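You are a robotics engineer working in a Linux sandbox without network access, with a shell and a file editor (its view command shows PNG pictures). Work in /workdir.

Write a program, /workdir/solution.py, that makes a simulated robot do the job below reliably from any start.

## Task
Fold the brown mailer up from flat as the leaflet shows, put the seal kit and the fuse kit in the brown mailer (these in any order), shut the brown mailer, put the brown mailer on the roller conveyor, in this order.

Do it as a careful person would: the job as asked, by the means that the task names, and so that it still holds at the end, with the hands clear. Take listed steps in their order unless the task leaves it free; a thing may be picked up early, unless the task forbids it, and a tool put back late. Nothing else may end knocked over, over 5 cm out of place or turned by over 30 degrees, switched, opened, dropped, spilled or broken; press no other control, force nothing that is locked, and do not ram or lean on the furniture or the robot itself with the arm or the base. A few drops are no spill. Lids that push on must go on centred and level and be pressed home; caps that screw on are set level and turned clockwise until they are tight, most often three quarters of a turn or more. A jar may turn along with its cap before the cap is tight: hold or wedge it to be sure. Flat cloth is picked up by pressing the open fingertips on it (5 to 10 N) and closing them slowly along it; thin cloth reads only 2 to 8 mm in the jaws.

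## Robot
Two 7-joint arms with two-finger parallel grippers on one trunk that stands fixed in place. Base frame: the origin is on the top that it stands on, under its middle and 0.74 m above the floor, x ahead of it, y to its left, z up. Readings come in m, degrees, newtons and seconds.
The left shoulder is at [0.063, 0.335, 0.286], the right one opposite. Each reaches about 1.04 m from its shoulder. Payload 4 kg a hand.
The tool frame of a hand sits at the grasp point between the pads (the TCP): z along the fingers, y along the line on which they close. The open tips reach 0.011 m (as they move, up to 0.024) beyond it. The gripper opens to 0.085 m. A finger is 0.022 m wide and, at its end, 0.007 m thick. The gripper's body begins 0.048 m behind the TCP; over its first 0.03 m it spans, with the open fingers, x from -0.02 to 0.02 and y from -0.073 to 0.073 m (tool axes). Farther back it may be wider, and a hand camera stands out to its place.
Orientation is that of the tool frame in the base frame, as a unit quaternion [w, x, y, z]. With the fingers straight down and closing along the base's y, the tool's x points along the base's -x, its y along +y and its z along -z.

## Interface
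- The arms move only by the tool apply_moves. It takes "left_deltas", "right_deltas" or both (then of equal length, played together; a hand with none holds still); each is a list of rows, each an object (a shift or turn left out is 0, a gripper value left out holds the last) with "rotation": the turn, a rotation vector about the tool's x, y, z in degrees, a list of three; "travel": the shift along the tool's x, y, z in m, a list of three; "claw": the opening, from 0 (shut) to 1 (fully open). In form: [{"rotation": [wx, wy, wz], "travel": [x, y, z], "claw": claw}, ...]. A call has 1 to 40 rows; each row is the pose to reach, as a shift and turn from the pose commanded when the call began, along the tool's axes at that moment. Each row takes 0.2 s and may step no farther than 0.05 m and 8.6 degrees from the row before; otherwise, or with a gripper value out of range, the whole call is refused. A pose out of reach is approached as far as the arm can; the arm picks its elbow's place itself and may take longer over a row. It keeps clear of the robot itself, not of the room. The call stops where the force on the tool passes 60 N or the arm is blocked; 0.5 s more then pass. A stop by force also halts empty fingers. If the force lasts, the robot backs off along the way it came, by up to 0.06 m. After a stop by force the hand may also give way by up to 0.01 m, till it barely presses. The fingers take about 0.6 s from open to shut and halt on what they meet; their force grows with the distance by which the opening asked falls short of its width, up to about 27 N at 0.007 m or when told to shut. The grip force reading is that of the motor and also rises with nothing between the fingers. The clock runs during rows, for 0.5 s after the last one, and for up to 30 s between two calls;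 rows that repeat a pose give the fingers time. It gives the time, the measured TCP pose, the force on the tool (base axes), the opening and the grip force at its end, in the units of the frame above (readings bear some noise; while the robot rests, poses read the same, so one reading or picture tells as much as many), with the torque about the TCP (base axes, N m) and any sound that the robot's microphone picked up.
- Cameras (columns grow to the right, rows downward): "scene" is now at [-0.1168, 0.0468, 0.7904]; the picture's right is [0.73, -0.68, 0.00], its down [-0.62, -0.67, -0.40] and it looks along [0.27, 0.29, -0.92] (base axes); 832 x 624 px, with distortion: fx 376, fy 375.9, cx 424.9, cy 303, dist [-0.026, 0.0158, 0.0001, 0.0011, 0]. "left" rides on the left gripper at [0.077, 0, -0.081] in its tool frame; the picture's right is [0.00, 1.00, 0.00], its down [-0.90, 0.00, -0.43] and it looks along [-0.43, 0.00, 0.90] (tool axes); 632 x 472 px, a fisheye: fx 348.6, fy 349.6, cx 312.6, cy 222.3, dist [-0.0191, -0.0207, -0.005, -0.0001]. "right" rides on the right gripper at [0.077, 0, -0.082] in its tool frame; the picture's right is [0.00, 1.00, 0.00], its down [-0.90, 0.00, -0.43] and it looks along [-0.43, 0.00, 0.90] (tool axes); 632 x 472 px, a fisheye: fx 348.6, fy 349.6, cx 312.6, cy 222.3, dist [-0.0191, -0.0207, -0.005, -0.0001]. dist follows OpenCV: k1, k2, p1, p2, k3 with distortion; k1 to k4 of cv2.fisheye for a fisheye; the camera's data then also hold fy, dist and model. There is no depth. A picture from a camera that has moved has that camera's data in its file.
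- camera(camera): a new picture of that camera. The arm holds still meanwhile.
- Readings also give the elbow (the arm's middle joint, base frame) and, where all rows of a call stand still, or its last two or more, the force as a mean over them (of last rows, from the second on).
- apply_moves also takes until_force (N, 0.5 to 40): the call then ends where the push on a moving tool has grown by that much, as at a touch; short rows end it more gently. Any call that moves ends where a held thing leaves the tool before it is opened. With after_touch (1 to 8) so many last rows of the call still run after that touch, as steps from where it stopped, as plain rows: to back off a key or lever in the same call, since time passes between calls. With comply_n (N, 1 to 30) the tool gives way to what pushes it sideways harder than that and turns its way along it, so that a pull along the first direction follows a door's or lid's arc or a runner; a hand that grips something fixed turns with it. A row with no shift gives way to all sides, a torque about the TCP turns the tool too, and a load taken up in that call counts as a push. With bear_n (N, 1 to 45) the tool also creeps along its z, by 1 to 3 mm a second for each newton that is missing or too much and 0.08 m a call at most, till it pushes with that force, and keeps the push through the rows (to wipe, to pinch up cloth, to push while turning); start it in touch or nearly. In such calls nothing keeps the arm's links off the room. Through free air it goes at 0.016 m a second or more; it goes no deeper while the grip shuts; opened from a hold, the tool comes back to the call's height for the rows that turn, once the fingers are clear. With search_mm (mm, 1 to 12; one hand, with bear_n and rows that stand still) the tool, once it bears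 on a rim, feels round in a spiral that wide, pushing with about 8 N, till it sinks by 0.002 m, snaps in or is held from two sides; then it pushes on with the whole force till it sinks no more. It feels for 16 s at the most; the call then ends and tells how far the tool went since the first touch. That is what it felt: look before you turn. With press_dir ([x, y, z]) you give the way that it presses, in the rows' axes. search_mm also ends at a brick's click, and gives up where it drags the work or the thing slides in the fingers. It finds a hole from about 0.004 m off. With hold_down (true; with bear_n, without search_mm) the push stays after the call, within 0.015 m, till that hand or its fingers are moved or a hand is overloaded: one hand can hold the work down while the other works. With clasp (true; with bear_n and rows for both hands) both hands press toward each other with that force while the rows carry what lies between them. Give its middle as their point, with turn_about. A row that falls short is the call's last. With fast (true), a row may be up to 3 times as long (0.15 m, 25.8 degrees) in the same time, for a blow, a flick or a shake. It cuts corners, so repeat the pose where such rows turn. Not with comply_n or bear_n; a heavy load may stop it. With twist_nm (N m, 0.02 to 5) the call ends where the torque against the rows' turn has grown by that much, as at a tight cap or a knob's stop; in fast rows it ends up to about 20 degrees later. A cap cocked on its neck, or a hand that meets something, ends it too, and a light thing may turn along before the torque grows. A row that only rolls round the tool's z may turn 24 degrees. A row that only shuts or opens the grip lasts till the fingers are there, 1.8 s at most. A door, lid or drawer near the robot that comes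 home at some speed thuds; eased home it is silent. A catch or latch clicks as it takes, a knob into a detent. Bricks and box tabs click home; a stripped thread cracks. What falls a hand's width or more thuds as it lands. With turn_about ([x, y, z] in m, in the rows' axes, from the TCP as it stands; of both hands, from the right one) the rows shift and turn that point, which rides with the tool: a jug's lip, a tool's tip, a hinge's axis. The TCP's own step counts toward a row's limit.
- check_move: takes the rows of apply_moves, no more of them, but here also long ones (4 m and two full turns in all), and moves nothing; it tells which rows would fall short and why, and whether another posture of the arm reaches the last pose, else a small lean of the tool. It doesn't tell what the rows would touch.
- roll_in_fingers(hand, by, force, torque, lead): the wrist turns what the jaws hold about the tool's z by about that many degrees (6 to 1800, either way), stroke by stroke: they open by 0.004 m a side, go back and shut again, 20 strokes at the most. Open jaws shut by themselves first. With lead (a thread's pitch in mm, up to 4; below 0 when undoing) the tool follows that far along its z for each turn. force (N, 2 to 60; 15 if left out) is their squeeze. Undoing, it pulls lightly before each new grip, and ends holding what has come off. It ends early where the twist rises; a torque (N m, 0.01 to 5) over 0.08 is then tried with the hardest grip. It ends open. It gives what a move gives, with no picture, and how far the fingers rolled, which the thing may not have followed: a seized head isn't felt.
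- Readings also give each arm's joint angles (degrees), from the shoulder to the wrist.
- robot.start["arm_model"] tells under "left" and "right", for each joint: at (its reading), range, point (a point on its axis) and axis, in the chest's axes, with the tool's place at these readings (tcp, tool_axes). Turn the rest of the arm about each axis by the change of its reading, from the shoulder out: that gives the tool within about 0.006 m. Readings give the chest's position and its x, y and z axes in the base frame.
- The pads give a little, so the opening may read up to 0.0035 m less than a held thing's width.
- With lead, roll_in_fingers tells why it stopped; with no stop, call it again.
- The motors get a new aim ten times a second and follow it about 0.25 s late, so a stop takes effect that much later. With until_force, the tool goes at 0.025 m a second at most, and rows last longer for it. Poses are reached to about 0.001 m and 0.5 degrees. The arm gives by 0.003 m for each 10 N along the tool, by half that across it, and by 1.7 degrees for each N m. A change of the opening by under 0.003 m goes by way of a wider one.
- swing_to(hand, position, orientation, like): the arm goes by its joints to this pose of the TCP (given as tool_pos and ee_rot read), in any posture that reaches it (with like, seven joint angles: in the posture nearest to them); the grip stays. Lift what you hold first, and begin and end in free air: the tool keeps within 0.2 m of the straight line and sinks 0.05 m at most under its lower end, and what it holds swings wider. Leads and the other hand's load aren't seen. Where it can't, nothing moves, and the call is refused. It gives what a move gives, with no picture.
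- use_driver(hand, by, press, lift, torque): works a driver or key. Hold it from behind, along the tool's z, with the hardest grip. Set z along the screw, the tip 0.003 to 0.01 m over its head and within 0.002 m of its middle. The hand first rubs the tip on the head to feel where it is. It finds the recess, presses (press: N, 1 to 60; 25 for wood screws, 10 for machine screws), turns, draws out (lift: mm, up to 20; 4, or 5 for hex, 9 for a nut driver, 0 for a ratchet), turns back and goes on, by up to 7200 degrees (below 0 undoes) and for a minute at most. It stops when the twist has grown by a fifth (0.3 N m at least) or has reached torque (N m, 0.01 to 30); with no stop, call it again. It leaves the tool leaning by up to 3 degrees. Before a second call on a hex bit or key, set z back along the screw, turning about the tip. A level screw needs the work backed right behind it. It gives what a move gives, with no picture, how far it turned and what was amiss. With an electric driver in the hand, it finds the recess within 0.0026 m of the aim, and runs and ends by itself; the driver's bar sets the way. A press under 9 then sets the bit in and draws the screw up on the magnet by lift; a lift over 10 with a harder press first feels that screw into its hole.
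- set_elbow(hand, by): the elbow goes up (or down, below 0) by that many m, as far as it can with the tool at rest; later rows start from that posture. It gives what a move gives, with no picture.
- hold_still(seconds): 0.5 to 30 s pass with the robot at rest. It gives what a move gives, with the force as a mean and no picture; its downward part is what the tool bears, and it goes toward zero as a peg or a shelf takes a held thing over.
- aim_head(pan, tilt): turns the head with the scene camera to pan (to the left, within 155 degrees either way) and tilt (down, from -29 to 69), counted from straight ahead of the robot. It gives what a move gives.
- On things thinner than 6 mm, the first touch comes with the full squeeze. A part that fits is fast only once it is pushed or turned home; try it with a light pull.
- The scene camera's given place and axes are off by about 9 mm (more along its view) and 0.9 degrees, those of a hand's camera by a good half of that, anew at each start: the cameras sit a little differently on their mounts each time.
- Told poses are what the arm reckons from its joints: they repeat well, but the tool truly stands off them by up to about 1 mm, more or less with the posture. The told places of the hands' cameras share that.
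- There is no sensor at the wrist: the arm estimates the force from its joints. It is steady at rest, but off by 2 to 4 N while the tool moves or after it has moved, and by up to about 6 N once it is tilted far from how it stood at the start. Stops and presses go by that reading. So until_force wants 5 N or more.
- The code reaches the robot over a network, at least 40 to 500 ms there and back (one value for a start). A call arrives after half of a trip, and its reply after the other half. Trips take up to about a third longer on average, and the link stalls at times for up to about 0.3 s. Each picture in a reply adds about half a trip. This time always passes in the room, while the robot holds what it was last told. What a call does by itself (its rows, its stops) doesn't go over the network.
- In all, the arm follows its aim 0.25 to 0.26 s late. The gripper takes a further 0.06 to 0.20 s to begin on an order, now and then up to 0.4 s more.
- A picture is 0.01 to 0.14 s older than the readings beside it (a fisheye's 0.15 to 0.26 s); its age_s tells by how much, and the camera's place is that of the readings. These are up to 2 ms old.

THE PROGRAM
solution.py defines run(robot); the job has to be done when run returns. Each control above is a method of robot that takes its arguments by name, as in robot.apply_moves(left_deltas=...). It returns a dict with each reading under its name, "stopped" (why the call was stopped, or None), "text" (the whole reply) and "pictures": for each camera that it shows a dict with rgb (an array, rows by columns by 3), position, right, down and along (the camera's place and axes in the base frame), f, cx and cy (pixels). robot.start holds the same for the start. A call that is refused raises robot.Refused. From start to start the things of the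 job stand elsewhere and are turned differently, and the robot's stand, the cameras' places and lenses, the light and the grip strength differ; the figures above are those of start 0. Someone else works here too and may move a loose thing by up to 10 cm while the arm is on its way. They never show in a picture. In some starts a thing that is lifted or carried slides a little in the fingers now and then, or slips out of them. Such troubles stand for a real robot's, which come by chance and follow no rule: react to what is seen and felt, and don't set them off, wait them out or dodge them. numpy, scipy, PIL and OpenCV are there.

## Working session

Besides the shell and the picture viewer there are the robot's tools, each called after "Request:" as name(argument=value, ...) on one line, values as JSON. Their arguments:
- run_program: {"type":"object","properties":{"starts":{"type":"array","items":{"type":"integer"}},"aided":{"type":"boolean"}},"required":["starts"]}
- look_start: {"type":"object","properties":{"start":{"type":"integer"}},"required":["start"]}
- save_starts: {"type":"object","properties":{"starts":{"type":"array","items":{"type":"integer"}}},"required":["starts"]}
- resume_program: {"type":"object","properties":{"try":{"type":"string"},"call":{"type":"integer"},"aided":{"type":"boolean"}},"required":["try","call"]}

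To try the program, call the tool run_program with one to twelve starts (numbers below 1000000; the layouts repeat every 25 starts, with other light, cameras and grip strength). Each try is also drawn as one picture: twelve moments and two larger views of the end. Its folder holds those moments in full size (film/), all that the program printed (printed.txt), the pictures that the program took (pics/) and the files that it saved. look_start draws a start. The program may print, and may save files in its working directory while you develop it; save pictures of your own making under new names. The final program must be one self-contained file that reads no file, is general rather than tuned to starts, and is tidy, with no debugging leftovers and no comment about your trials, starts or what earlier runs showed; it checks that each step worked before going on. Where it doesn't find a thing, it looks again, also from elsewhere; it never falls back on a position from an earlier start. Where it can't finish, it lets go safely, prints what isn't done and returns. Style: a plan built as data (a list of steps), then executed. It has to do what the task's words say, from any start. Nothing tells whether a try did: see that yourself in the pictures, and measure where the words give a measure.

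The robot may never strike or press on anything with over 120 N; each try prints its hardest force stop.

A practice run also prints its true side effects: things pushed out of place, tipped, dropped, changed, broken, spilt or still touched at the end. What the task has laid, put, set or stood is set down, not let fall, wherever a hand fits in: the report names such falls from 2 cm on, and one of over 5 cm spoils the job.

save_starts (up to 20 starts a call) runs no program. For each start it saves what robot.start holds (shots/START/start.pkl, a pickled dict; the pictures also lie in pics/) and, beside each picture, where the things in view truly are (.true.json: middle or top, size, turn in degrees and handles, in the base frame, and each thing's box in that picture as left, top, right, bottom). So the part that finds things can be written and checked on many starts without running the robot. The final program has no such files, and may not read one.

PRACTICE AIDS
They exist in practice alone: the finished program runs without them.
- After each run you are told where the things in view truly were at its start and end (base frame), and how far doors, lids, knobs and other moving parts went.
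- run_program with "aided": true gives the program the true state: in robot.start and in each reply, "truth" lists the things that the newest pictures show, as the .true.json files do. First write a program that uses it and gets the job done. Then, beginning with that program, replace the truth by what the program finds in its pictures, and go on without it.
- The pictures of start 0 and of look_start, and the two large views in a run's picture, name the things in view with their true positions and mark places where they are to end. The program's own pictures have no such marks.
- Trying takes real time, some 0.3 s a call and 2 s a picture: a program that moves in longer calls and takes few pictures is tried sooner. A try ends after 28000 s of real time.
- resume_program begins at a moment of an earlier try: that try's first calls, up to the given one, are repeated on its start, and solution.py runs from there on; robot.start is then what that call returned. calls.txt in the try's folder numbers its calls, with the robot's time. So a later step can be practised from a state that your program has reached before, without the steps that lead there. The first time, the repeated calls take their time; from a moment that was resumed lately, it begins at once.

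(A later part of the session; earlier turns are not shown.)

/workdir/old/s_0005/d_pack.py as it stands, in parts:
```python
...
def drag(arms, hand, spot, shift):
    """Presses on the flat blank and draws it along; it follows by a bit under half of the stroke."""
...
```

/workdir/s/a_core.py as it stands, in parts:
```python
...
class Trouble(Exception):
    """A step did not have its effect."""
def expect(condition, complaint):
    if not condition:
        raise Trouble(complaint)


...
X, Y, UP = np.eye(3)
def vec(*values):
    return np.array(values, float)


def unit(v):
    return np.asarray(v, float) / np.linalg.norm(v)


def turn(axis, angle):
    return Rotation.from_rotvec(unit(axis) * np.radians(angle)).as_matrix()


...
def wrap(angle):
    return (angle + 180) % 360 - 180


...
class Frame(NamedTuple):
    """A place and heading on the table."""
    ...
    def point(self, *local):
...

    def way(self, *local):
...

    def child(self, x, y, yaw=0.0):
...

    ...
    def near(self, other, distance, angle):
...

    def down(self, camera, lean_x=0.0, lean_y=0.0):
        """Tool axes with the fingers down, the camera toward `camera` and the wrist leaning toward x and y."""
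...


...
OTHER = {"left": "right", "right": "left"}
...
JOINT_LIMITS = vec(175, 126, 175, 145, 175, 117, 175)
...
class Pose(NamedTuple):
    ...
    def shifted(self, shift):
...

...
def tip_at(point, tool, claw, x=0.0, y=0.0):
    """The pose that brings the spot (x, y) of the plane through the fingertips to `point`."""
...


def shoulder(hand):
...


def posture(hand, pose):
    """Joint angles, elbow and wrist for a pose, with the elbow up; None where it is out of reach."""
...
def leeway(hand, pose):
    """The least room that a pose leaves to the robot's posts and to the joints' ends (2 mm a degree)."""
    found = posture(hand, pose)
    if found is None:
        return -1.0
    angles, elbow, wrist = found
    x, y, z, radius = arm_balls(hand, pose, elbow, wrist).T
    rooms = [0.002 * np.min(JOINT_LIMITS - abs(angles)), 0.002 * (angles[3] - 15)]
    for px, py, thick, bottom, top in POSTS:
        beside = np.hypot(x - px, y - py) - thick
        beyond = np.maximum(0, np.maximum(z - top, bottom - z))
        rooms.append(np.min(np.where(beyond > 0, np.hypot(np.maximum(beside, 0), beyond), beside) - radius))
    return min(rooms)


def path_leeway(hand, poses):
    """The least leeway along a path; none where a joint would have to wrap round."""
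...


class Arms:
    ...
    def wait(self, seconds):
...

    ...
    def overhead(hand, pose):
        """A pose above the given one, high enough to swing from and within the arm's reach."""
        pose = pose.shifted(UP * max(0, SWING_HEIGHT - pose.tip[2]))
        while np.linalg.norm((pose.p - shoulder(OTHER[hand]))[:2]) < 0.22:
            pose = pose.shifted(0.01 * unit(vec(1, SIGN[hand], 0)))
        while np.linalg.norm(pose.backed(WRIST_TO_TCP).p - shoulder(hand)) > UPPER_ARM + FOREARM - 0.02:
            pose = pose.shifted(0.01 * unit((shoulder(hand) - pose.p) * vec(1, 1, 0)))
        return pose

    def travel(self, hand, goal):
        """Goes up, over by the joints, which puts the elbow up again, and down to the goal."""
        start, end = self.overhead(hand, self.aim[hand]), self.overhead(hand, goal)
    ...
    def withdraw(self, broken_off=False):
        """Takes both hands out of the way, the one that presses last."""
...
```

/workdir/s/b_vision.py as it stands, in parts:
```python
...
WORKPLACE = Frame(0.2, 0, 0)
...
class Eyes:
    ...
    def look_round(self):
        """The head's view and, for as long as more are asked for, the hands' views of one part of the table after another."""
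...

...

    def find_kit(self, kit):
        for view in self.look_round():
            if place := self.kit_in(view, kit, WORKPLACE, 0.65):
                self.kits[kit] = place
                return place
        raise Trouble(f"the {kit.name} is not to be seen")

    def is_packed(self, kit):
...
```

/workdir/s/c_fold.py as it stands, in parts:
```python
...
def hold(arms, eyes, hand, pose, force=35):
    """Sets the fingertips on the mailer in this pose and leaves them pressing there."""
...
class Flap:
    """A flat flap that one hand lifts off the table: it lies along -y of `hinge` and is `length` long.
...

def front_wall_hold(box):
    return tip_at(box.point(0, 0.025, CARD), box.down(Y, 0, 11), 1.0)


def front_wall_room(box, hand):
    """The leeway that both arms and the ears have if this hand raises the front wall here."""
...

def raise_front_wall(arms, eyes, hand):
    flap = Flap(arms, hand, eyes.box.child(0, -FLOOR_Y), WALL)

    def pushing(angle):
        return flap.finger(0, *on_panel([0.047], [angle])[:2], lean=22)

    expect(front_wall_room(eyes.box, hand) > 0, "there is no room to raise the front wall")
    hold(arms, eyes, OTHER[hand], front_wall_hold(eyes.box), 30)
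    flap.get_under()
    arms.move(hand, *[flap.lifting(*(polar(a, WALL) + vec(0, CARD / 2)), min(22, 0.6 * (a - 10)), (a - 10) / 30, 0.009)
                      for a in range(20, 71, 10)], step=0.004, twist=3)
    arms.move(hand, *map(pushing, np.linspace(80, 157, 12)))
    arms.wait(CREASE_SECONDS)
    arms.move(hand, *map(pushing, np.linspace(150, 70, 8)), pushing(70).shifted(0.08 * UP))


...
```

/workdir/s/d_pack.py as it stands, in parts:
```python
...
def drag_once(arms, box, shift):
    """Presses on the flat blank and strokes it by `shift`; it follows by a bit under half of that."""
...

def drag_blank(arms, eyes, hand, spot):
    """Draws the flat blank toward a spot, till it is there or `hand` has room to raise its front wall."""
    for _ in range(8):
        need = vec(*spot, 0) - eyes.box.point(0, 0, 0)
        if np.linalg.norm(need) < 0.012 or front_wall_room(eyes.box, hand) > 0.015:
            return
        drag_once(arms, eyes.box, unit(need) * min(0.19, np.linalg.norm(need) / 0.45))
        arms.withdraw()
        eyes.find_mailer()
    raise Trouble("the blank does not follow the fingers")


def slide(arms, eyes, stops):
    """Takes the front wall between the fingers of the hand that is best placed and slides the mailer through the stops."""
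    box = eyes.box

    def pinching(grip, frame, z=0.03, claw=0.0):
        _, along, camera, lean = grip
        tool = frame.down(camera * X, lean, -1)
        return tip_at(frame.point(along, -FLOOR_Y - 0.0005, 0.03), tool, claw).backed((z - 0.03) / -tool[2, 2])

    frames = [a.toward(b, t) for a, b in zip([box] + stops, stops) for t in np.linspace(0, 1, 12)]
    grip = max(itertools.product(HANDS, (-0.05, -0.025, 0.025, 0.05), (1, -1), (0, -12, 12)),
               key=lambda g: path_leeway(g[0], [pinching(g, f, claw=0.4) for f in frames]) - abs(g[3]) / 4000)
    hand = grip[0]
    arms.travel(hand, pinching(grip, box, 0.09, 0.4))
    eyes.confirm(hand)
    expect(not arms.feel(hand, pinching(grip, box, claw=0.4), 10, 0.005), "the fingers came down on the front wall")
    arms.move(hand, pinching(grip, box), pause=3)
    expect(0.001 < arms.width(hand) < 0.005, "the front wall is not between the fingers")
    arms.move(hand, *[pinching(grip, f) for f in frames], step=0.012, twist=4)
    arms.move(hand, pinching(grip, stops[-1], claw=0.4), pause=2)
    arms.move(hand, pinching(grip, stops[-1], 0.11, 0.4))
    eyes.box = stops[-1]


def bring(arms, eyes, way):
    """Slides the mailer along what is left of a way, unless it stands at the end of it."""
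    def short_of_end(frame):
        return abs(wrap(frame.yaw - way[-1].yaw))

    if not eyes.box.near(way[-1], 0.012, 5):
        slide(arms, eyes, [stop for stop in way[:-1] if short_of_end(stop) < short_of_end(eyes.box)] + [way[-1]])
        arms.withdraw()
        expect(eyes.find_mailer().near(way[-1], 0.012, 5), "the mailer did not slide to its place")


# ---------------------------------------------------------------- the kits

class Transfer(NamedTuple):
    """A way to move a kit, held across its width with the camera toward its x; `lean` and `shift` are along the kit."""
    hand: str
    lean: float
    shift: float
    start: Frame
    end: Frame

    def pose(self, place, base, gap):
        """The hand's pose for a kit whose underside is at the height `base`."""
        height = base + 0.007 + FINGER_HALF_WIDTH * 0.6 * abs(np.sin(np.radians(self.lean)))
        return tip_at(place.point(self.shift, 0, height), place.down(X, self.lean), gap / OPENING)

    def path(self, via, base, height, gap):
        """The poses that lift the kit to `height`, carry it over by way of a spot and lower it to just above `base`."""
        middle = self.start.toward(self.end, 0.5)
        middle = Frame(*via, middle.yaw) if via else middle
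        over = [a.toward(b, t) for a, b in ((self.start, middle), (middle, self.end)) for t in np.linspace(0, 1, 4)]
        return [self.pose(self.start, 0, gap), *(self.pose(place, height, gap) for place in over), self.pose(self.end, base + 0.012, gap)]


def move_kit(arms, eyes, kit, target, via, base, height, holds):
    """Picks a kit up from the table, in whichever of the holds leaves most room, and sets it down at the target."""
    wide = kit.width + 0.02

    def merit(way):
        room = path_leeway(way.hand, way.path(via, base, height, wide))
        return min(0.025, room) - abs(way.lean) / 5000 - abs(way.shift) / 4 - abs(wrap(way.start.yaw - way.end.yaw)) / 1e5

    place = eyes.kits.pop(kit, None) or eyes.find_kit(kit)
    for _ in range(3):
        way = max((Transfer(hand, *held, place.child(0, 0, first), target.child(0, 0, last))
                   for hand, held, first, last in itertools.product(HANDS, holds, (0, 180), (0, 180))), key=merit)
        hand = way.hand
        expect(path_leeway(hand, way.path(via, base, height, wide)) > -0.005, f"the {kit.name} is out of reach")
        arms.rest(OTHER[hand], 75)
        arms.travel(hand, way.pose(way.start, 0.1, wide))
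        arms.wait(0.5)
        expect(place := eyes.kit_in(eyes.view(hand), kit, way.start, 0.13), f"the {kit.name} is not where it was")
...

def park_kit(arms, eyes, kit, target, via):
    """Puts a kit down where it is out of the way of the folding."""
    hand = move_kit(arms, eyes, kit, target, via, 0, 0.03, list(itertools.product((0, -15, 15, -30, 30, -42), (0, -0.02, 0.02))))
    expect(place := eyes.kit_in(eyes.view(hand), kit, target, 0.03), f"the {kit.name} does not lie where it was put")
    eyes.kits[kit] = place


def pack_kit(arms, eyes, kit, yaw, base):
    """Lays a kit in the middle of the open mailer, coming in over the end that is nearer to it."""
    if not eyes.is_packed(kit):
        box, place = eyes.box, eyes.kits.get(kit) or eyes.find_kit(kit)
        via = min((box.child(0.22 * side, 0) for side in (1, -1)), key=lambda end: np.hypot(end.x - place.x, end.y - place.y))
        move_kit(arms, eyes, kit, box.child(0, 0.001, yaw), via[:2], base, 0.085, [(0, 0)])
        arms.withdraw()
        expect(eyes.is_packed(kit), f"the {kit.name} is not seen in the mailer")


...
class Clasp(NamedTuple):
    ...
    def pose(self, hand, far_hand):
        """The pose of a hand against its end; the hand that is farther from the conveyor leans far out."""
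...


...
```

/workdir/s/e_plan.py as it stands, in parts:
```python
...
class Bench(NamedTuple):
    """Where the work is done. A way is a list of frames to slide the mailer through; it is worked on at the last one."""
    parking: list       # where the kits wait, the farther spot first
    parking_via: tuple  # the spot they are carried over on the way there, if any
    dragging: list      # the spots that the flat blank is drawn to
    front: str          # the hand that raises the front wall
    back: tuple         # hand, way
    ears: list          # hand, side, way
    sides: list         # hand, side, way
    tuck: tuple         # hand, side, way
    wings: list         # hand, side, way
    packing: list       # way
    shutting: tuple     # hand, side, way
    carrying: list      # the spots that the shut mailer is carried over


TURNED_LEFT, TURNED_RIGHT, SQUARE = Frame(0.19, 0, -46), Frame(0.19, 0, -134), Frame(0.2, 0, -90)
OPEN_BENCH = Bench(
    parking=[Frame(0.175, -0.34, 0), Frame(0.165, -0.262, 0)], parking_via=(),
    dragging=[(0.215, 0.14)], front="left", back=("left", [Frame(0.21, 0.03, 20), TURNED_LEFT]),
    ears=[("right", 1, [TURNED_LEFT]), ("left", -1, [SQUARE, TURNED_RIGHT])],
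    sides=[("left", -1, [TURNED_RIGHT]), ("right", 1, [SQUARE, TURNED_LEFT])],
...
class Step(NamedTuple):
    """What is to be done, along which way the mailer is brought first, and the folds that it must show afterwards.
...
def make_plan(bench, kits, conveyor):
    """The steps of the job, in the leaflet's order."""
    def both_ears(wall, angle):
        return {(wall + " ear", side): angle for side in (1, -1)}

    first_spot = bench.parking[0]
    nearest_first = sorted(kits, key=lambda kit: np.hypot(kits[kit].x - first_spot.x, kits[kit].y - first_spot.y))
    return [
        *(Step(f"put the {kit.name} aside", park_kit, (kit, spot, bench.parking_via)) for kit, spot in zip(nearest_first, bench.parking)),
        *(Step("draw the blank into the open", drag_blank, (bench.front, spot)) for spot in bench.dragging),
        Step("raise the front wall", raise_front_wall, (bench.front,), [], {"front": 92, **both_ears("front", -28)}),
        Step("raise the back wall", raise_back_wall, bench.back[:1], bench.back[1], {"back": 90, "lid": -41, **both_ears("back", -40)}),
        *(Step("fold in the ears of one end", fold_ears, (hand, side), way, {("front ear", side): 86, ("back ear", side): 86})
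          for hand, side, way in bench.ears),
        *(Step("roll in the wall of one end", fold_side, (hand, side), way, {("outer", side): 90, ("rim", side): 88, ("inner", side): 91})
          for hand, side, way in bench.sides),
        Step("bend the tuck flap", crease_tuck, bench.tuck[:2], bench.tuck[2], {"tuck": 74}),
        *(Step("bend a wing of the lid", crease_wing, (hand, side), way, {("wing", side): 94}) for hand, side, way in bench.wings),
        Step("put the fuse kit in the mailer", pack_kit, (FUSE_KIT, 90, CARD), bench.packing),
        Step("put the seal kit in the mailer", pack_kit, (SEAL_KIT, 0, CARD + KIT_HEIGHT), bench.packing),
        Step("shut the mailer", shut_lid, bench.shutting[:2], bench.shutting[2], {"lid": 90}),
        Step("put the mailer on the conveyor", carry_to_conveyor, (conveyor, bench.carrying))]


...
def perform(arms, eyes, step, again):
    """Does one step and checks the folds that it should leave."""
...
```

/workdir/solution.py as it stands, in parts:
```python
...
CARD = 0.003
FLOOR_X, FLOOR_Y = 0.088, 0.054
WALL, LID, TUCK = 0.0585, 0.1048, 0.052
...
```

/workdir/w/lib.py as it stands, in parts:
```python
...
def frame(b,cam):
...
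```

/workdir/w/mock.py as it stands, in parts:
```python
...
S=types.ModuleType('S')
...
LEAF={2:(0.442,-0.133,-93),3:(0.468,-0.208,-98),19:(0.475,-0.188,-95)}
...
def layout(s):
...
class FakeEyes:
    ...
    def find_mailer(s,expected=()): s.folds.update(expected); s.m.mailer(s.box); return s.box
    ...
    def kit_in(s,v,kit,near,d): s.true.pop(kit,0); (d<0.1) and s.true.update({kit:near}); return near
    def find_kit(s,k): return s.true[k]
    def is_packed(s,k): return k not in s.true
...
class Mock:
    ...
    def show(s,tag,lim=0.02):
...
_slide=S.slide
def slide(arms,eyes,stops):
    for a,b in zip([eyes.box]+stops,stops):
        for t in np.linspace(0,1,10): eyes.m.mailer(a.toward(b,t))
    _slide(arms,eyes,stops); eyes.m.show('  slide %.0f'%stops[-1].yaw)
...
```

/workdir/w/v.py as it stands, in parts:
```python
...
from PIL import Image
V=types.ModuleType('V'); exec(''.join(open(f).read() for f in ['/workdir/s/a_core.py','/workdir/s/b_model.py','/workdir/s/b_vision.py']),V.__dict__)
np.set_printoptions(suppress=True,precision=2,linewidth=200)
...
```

```bash
cd /workdir; python3 - <<'E'
def sub(p,*pairs):
    s=open(p).read()
    for a,b in pairs:
        assert s.count(a)==1,(p,a,s.count(a)); s=s.replace(a,b)
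    open(p,'w').write(s)
open('w/ed.py','w').write('''def sub(p,*pairs):
    p='/workdir/s/'+p if '/' not in p else p
    s=open(p).read()
    for a,b in pairs:
        assert s.count(a)==1,(p,a,s.count(a)); s=s.replace(a,b)
    open(p,'w').write(s)
def cut(p,a,b,new=''):
    p='/workdir/s/'+p; s=open(p).read(); i=s.index(a); j=s.index(b,i) if b else len(s); open(p,'w').write(s[:i]+new+s[j:])
''')
import sys; sys.path.insert(0,'w')
from ed import *
sub('a_core.py',('''    """The least room that a pose leaves to the robot's posts and to the joints' ends (2 mm a degree)."""''',
'''    """The least room that a pose leaves to the robot's posts, to the table, and to the joints' ends (2 mm a degree)."""'''),
("0.002 * (angles[3] - 15)]","0.002 * (angles[3] - 15), np.min((z - radius)[6:])]"))
cut('c_fold.py','def front_wall_hold','def raise_front_wall')
sub('c_fold.py',('''    flap = Flap(arms, hand, eyes.box.child(0, -FLOOR_Y), WALL)

    def pushing''','''    box = eyes.box
    flap = Flap(arms, hand, box.child(0, -FLOOR_Y), WALL)

    def pushing'''),('''    expect(front_wall_room(eyes.box, hand) > 0, "there is no room to raise the front wall")
    hold(arms, eyes, OTHER[hand], front_wall_hold(eyes.box), 30)
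''','''    hold(arms, eyes, OTHER[hand], tip_at(box.point(0, 0.025, CARD), box.down(Y, 0, 11), 1.0), 30)
'''))
cut('d_pack.py','def drag_blank','def slide','''def drag(arms, eyes, stops):
    """Draws the flat blank to each stop in turn; its heading is left as it comes."""
    for stop in stops:
        for _ in range(8):
            need = stop.point(0, 0, 0) - eyes.box.point(0, 0, 0)
            if np.linalg.norm(need) < 0.012:
                break
            drag_once(arms, eyes.box, unit(need) * min(0.19, np.linalg.norm(need) / 0.45))
            arms.withdraw()
            eyes.find_mailer()
        else:
            raise Trouble("the blank does not follow the fingers")


''')
cut('d_pack.py','    eyes.box = stops[-1]','# ---------------------------------------------------------------- the kits','''    eyes.box = stops[-1]
    arms.withdraw()
    expect(eyes.find_mailer().near(stops[-1], 0.012, 5), "the mailer did not slide to its place")


def bring(arms, eyes, way):
    """Takes the mailer along what is left of a way, unless it stands at the end of it."""
    end, flat = way[-1], eyes.folds.get("front", 0) < 70

    def remoteness(frame):
        return np.hypot(frame.x - end.x, frame.y - end.y) + (0 if flat else 0.0025 * abs(wrap(frame.yaw - end.yaw)))

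    if remoteness(eyes.box) > 0.016:
        (drag if flat else slide)(arms, eyes, [stop for stop in way if remoteness(stop) < remoteness(eyes.box)])


''')
sub('d_pack.py',('''    """A way to move a kit, held across its width with the camera toward its x; `lean` and `shift` are along the kit."""
    hand: str
    lean: float
    shift: float
''','''    """A way to move a kit, held across its width with the camera toward its x."""
    hand: str
    shift: float    # of the grip, along the kit
    lean: float     # of the hand, along the kit
    tilt: float     # of the hand, across the kit
'''),("place.down(X, self.lean)","place.down(X, self.lean, self.tilt)"),
('''        room = path_leeway(way.hand, way.path(via, base, height, wide))
        return min(0.025, room) - abs(way.lean) / 5000 - abs(way.shift) / 4 - abs(wrap(way.start.yaw - way.end.yaw)) / 1e5
''','''        room = leeway(way.hand, way.pose(way.start, 0, wide))
        room = path_leeway(way.hand, way.path(via, base, height, wide)) if room > 0 else room - 1
        awkward = abs(way.shift) / 4 + abs(way.lean) / 5000 + abs(way.tilt) / 1000 + abs(wrap(way.start.yaw - way.end.yaw)) / 1e5
        return min(0.025, room) - awkward
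'''),('''    hand = move_kit(arms, eyes, kit, target, via, 0, 0.03, list(itertools.product((0, -15, 15, -30, 30, -42), (0, -0.02, 0.02))))
''','''    holds = list(itertools.product((0, -0.02, 0.02), (0, -14, 14, -28, 28, -38, 38, -48), (0, -8, 8)))
    hand = move_kit(arms, eyes, kit, target, via, 0, 0.03, holds)
'''),("0.085, [(0, 0)])","0.085, [(0, 0, 0)])"))
sub('e_plan.py',('''    dragging: list      # the spots that the flat blank is drawn to
    front: str          # the hand that raises the front wall
''','''    front: tuple        # hand, way
'''),('''    dragging=[(0.215, 0.14)], front="left", back=("left", [Frame(0.21, 0.03, 20), TURNED_LEFT]),
''','''    front=("left", [Frame(0.215, 0.14, 90)]), back=("left", [Frame(0.215, 0.03, 20), Frame(0.208, 0.005, -30), TURNED_LEFT]),
'''),('''        *(Step("draw the blank into the open", drag_blank, (bench.front, spot)) for spot in bench.dragging),
''',''),('raise_front_wall, (bench.front,), [], ','raise_front_wall, bench.front[:1], bench.front[1], '))
E
cd w;  time python3 mock.py 4 0 1 4 5 6 7 8 9 10 11 12 13 14 15 16 17 18 20 21 22 23 24 | grep -v "raise the back" | cut -c1-150 | tr '\n' '|' | sed 's/|start/\nstart/g; s/  */ /g; s/t= *[0-9]*//g; s/put the//g'
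```

```text
start 0|  fuse kit aside  l.ki| raise the front wall  arms=11| slide -46  M.pos
start 1|  seal kit aside  l.J6=8 l.ki|  fuse kit aside  l.ki| raise the front wall  arms=11| slide -46  M.pos
start 4|  seal kit aside  l.ki l.pos| raise the front wall  arms=11| slide -46  M.pos
start 5|  seal kit aside  l.ki| raise the front wall  arms=11| slide -46  M.pos
start 6|  seal kit aside  l.ki| raise the front wall  arms=11| slide -46  M.pos
start 7|  seal kit aside  l.ki| raise the front wall  arms=11| slide -46  M.pos
start 8|  fuse kit aside  l.ki| raise the front wall  arms=11| slide -46  M.pos
start 9|  fuse kit aside  l.ki| raise the front wall  arms=11| slide -46  M.pos
start 10|  fuse kit aside  l.J6=0 l.ki l.pos| l.J6 ['rest:315', 'travel:299'] [ 0.223 -0.18 0.3 ]| l.kit ['park_kit:141', 'move_kit:133'] [ 0.165 -0.262 0.006]| raise the front wall  arms=11 l.J4=7| slide -46  M.pos
start 11|  fuse kit aside  l.J6=5 l.pos|  seal kit aside  l.ki| raise the front wall  M.conv=14 arms=11| slide -46  M.pos
start 12|  seal kit aside  r.pos|  fuse kit aside  l.ki| raise the front wall  arms=11| slide -46  M.pos
start 13|  seal kit aside  l.ki| raise the front wall  M.conv=16 arms=11| slide -46  M.pos
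start 14|  seal kit aside  l.ki| raise the front wall  arms=11| slide -46  M.pos
start 15|  fuse kit aside  l.ki l.pos| raise the front wall  M.conv=19 arms=11| slide -46  M.pos
start 16|  fuse kit aside  l.J6=7 l.ki| raise the front wall  arms=11| slide -46  M.pos
start 17|  seal kit aside  l.pos|  fuse kit aside  l.ki| raise the front wall  arms=11| slide -46  M.pos
start 18|  fuse kit aside  l.ki| raise the front wall  arms=11| slide -46  M.pos
start 20|  fuse kit aside  l.J6=8 l.ki l.pos| l.kit ['park_kit:141', 'move_kit:133'] [ 0.145 -0.262 0.004]| l.post ['move_kit:126', 'feel:269'] [-0.007 -0.114 0.012]| raise the front wall  arms=11| slide -46  M.pos
start 21|  seal kit aside  l.ki| raise the front wall  arms=11| slide -46  M.pos
start 22|  fuse kit aside  l.ki| raise the front wall  arms=11| slide -46  M.pos
start 23|  fuse kit aside  l.J6=-4 l.ki-2 l.pos-0| l.J6 ['rest:315', 'travel:299'] [ 0.222 -0.175 0.3 ]| l.kit ['park_kit:141', 'move_kit:133'] [ 0.186 -0.262 0.007]| l.post ['move_kit:126', 'feel:269'] [ 0.045 -0.094 0.034]| raise the front wall  arms=11| slide -46  M.pos
start 24|  fuse kit aside  l.ki| raise the front wall  arms=11| slide -46  M.pos|
real	1m11.205s
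user	1m11.277s
sys	0m0.056s
```

```bash
cd /workdir/w; cat > m8.py <<'E'
from mock import *
T=S.Transfer; orig=S.move_kit
_p=T.path; last={}
def path(s,*a): last['w']=s; return _p(s,*a)
T.path=path
for n in map(int,sys.argv[1:]):
    box,kits,conv=layout(n); m=Mock(box,kits,conv,LEAF.get(n)); print('start',n)
    for st in S.make_plan(S.LEAFLET_BENCH if n in LEAF else S.OPEN_BENCH,kits,conv)[:2]:
        S.perform(m.arms,m.eyes,st,False); w=last['w']; print('   ',w[:4],np.round(w.start,2),w.end.yaw); m.show(st.says)
E
python3 m8.py 4 10 15 20 23 11 12
```

```text
start 4
    ('left', 0, 14, 0) [ 0.2  -0.21 18.  ] 0
    ('left', 0, 28, 8) [ 2.00e-02 -1.10e-01  2.92e+02] 0
  put the seal kit aside t=  61 l.kit=12 l.post=16
start 10
    ('left', 0, 14, 0) [  0.24  -0.12 -69.  ] 0
    ('left', 0, -28, 8) [ 3.00e-02 -1.40e-01  2.57e+02] 180
  put the fuse kit aside t=  62 l.J6=0 l.kit=0 l.post=17
         l.J6 ['rest:315', 'travel:299'] [ 0.223 -0.18   0.3  ]
         l.kit ['park_kit:141', 'move_kit:133'] [ 0.165 -0.262  0.006]
start 15
    ('left', 0, 14, 0) [ 0.19 -0.12 11.  ] 0
    ('left', 0.02, -28, 0) [-0.00e+00 -1.30e-01  2.22e+02] 180
  put the fuse kit aside t=  62 l.kit=8 l.post=6
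start 20
    ('left', 0, 14, 0) [  0.17  -0.16 -53.  ] 0
    ('left', -0.02, 14, -8) [ 1.0e-02 -1.1e-01  1.7e+01] 0
  put the fuse kit aside t=  61 l.J6=8 l.kit=2 l.post=2
         l.kit ['park_kit:141', 'move_kit:133'] [ 0.145 -0.262  0.004]
         l.post ['move_kit:126', 'feel:269'] [-0.007 -0.114  0.012]
start 23
    ('left', 0, 14, 0) [ 0.18 -0.19 59.  ] 0
    ('left', -0.02, -38, 8) [ 3.00e-02 -1.00e-01  2.02e+02] 180
  put the fuse kit aside t=  62 l.J6=-4 l.kit=-2 l.post=-0
         l.J6 ['rest:315', 'travel:299'] [ 0.222 -0.175  0.3  ]
         l.kit ['park_kit:141', 'move_kit:133'] [ 0.186 -0.262  0.007]
         l.post ['move_kit:126', 'feel:269'] [ 0.045 -0.094  0.034]
start 11
    ('left', -0.02, 28, 0) [ 0.11 -0.18 89.  ] 0
  put the fuse kit aside t=  32 l.J6=5 l.post=10
    ('left', 0, 0, 0) [ 2.40e-01 -4.00e-02  2.95e+02] 0
  put the seal kit aside t=  64 l.kit=11
start 12
    ('right', 0, 38, -8) [  0.14  -0.22 117.  ] 0
  put the seal kit aside t=  32 r.post=19
    ('left', 0, 0, 0) [ 0.19 -0.1  31.  ] 0
  put the fuse kit aside t=  62 l.kit=10
```

```bash
cd /workdir/w; python3 - <<'E'
from ed import *
cut('d_pack.py','def park_kit','def pack_kit','''def beside_mast(place):
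    return place.x < 0.06


def park_kit(arms, eyes, kit, spot, via):
    """Puts a kit down out of the way of the folding; one that lies beside the mast is first drawn clear of it."""
    holds = list(itertools.product((0, -0.02, 0.02), (0, -14, 14, -28, 28, -38, 38, -48, 48), (0, -8, 8)))
    place = eyes.place_of(kit)
    for target, over in [(place._replace(x=0.17), ())] * beside_mast(place) + [(spot, via)]:
        hand = move_kit(arms, eyes, kit, target, over, 0, 0.03, holds)
        arms.wait(0.5)
        expect(place := eyes.kit_in(eyes.view(hand), kit, target, 0.03), f"the {kit.name} does not lie where it was put")
        eyes.kits[kit] = place


''')
sub('d_pack.py',("    place = eyes.kits.pop(kit, None) or eyes.find_kit(kit)\n","    place = eyes.place_of(kit)\n    del eyes.kits[kit]\n"),
("eyes.kits.get(kit) or eyes.find_kit(kit)","eyes.place_of(kit)"),("[(place._replace(x=0.17), ())] * beside_mast(place) + [(spot, via)]","[(place._replace(x=0.17), ()), (spot, via)] if beside_mast(place) else [(spot, via)]"))
sub('b_vision.py',('''    def find_kit(self, kit):
        for view in self.look_round():
            if place := self.kit_in(view, kit, WORKPLACE, 0.65):
                self.kits[kit] = place
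                return place
        raise Trouble(f"the {kit.name} is not to be seen")
''','''    def place_of(self, kit):
        """Where a kit was last seen; it is looked for if it has been handled since."""
        if kit not in self.kits:
            place = next(filter(None, (self.kit_in(view, kit, WORKPLACE, 0.65) for view in self.look_round())), None)
            expect(place, f"the {kit.name} is not to be seen")
            self.kits[kit] = place
        return self.kits[kit]
'''))
sub('e_plan.py',("eyes.find_kit(kit)","eyes.place_of(kit)"),("Frame(0.175, -0.34, 0)","Frame(0.175, -0.347, 0)"),
('''    first_spot = bench.parking[0]
    nearest_first = sorted(kits, key=lambda kit: np.hypot(kits[kit].x - first_spot.x, kits[kit].y - first_spot.y))
''','''    def parking_order(kit):
        return beside_mast(kits[kit]), np.hypot(kits[kit].x - bench.parking[0].x, kits[kit].y - bench.parking[0].y)

'''),("kit, spot in zip(nearest_first, bench.parking)),","kit, spot in zip(sorted(kits, key=parking_order), bench.parking)),"),
('(kit, spot, bench.parking_via)) for','(kit, spot, bench.parking_via))\n          for'))
sub('/workdir/w/mock.py',("def find_kit(s,k): return s.true[k]","def place_of(s,k): s.kits[k]=s.true[k]; return s.true[k]"))
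E
python3 m8.py 0 4 10 15 16 17 20 23 11 12 | cut -c1-130
```

```text
start 0
    ('left', 0, 14, 0) [ 0.19 -0.17 84.  ] 0
  put the seal kit aside t=  32 l.post=20
    ('left', 0, 0, 0) [ 1.70e-01 -1.00e-01  3.37e+02] 0
  put the fuse kit aside t=  80 l.kit=14
start 4
    ('left', 0, 14, 0) [ 0.2  -0.21 18.  ] 0
  put the fuse kit aside t=  31 l.post=20
    ('left', 0, 0, 0) [ 1.70e-01 -1.10e-01  2.92e+02] 0
  put the seal kit aside t=  79 l.J6=-0 l.kit=15 l.post=16
         l.J6 ['move_kit:114', 'travel:299'] [ 0.17  -0.112  0.3  ]
start 10
    ('left', 0, 14, 0) [  0.24  -0.12 -69.  ] 0
  put the seal kit aside t=  32 l.post=20
    ('left', 0, 0, 0) [ 0.17 -0.14 77.  ] 0
  put the fuse kit aside t=  81 l.kit=14 l.post=19
start 15
    ('left', 0, 14, 0) [ 0.19 -0.12 11.  ] 0
  put the seal kit aside t=  32 l.post=20
    ('left', 0, 0, 0) [ 0.17 -0.13 42.  ] 0
  put the fuse kit aside t=  81 l.kit=14 l.post=6
start 16
    ('left', 0, 14, 0) [ 0.23 -0.12 30.  ] 0
  put the seal kit aside t=  32 l.post=20
    ('left', 0, 0, 0) [ 0.17 -0.11  3.  ] 0
  put the fuse kit aside t=  81 l.kit=14
start 17
    ('left', 0, 14, 0) [ 0.23 -0.   64.  ] 0
  put the fuse kit aside t=  34 l.post=20
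    ('left', 0, 0, 0) [ 0.17 -0.18  2.  ] 0
  put the seal kit aside t=  80 l.kit=15
start 20
    ('left', 0, 14, 0) [  0.17  -0.16 -53.  ] 0
  put the seal kit aside t=  31 l.post=20
    ('left', 0, 0, 0) [ 0.17 -0.11 17.  ] 0
  put the fuse kit aside t=  79 l.kit=14 l.post=2
         l.post ['move_kit:127', 'feel:269'] [-0.007 -0.114  0.012]
start 23
    ('left', 0, 14, 0) [ 0.18 -0.19 59.  ] 0
  put the seal kit aside t=  31 l.post=20
    ('left', 0, 0, 0) [ 0.17 -0.1  22.  ] 0
  put the fuse kit aside t=  79 l.kit=14 l.post=1
         l.post ['park_kit:148', 'move_kit:126'] [ 0.045 -0.094  0.065]
start 11
    ('left', 0, 14, 0) [ 0.11 -0.18 89.  ] 0
  put the fuse kit aside t=  32 l.J7=5 l.post=20
    ('left', 0, 0, 0) [ 2.40e-01 -4.00e-02  2.95e+02] 0
  put the seal kit aside t=  64 l.kit=15
start 12
    ('right', 0, 38, -8) [  0.14  -0.22 117.  ] 0
  put the seal kit aside t=  32 r.post=19
    ('left', 0, 0, 0) [ 0.19 -0.1  31.  ] 0
  put the fuse kit aside t=  63 l.kit=14
```

```bash
cd /workdir/w; python3 - <<'E'
from ed import *
sub('d_pack.py',("return min(0.025, room) - awkward","return 3 * min(0.018, room) - awkward"),
("room = leeway(way.hand, way.pose(way.start, 0, wide))\n        room = path_leeway(way.hand, way.path(via, base, height, wide)) if room > 0 else room - 1\n",
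 "room = min(leeway(way.hand, way.pose(way.start, up, wide)) for up in (0, 0.1))\n        room = min(room, path_leeway(way.hand, way.path(via, base, height, wide))) if room > 0 else room - 1\n"))
sub('a_core.py',('''            pose = pose.shifted(0.01 * unit((shoulder(hand) - pose.p) * vec(1, 1, 0)))
        return pose
''','''            pose = pose.shifted(0.01 * unit((shoulder(hand) - pose.p) * vec(1, 1, 0)))
        while posture(hand, pose)[0][5] > JOINT_LIMITS[5] - 2:
            pose = pose._replace(axes=turn(np.cross(UP, pose.p - shoulder(hand)), -4) @ pose.axes)
        return pose
'''))
E
python3 m8.py 0 4 10 15 16 17 20 23 11 12 | cut -c1-130 | grep -v "^    ("
```

```text
start 0
  put the seal kit aside t=  32 l.post=20
  put the fuse kit aside t=  80 l.kit=14 l.post=20
start 4
  put the fuse kit aside t=  31 l.post=20
  put the seal kit aside t=  79 l.J6=5 l.kit=15 l.post=16
start 10
  put the seal kit aside t=  32 l.post=20
  put the fuse kit aside t=  81 l.kit=14 l.post=19
start 15
  put the seal kit aside t=  32 l.post=20
  put the fuse kit aside t=  81 l.kit=14 l.post=6
start 16
  put the seal kit aside t=  32 l.post=20
  put the fuse kit aside t=  81 l.kit=14 l.post=18
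start 17
  put the fuse kit aside t=  34 l.post=20
  put the seal kit aside t=  80 l.kit=15
start 20
  put the seal kit aside t=  31 l.post=20
  put the fuse kit aside t=  79 l.kit=14 l.post=7
start 23
  put the seal kit aside t=  31 l.post=20
  put the fuse kit aside t=  79 l.kit=14 l.post=1
         l.post ['park_kit:148', 'move_kit:126'] [ 0.045 -0.094  0.065]
start 11
  put the fuse kit aside t=  32 r.post=16
  put the seal kit aside t=  64 l.kit=15
start 12
  put the seal kit aside t=  32 r.post=19
  put the fuse kit aside t=  63 l.kit=14
```

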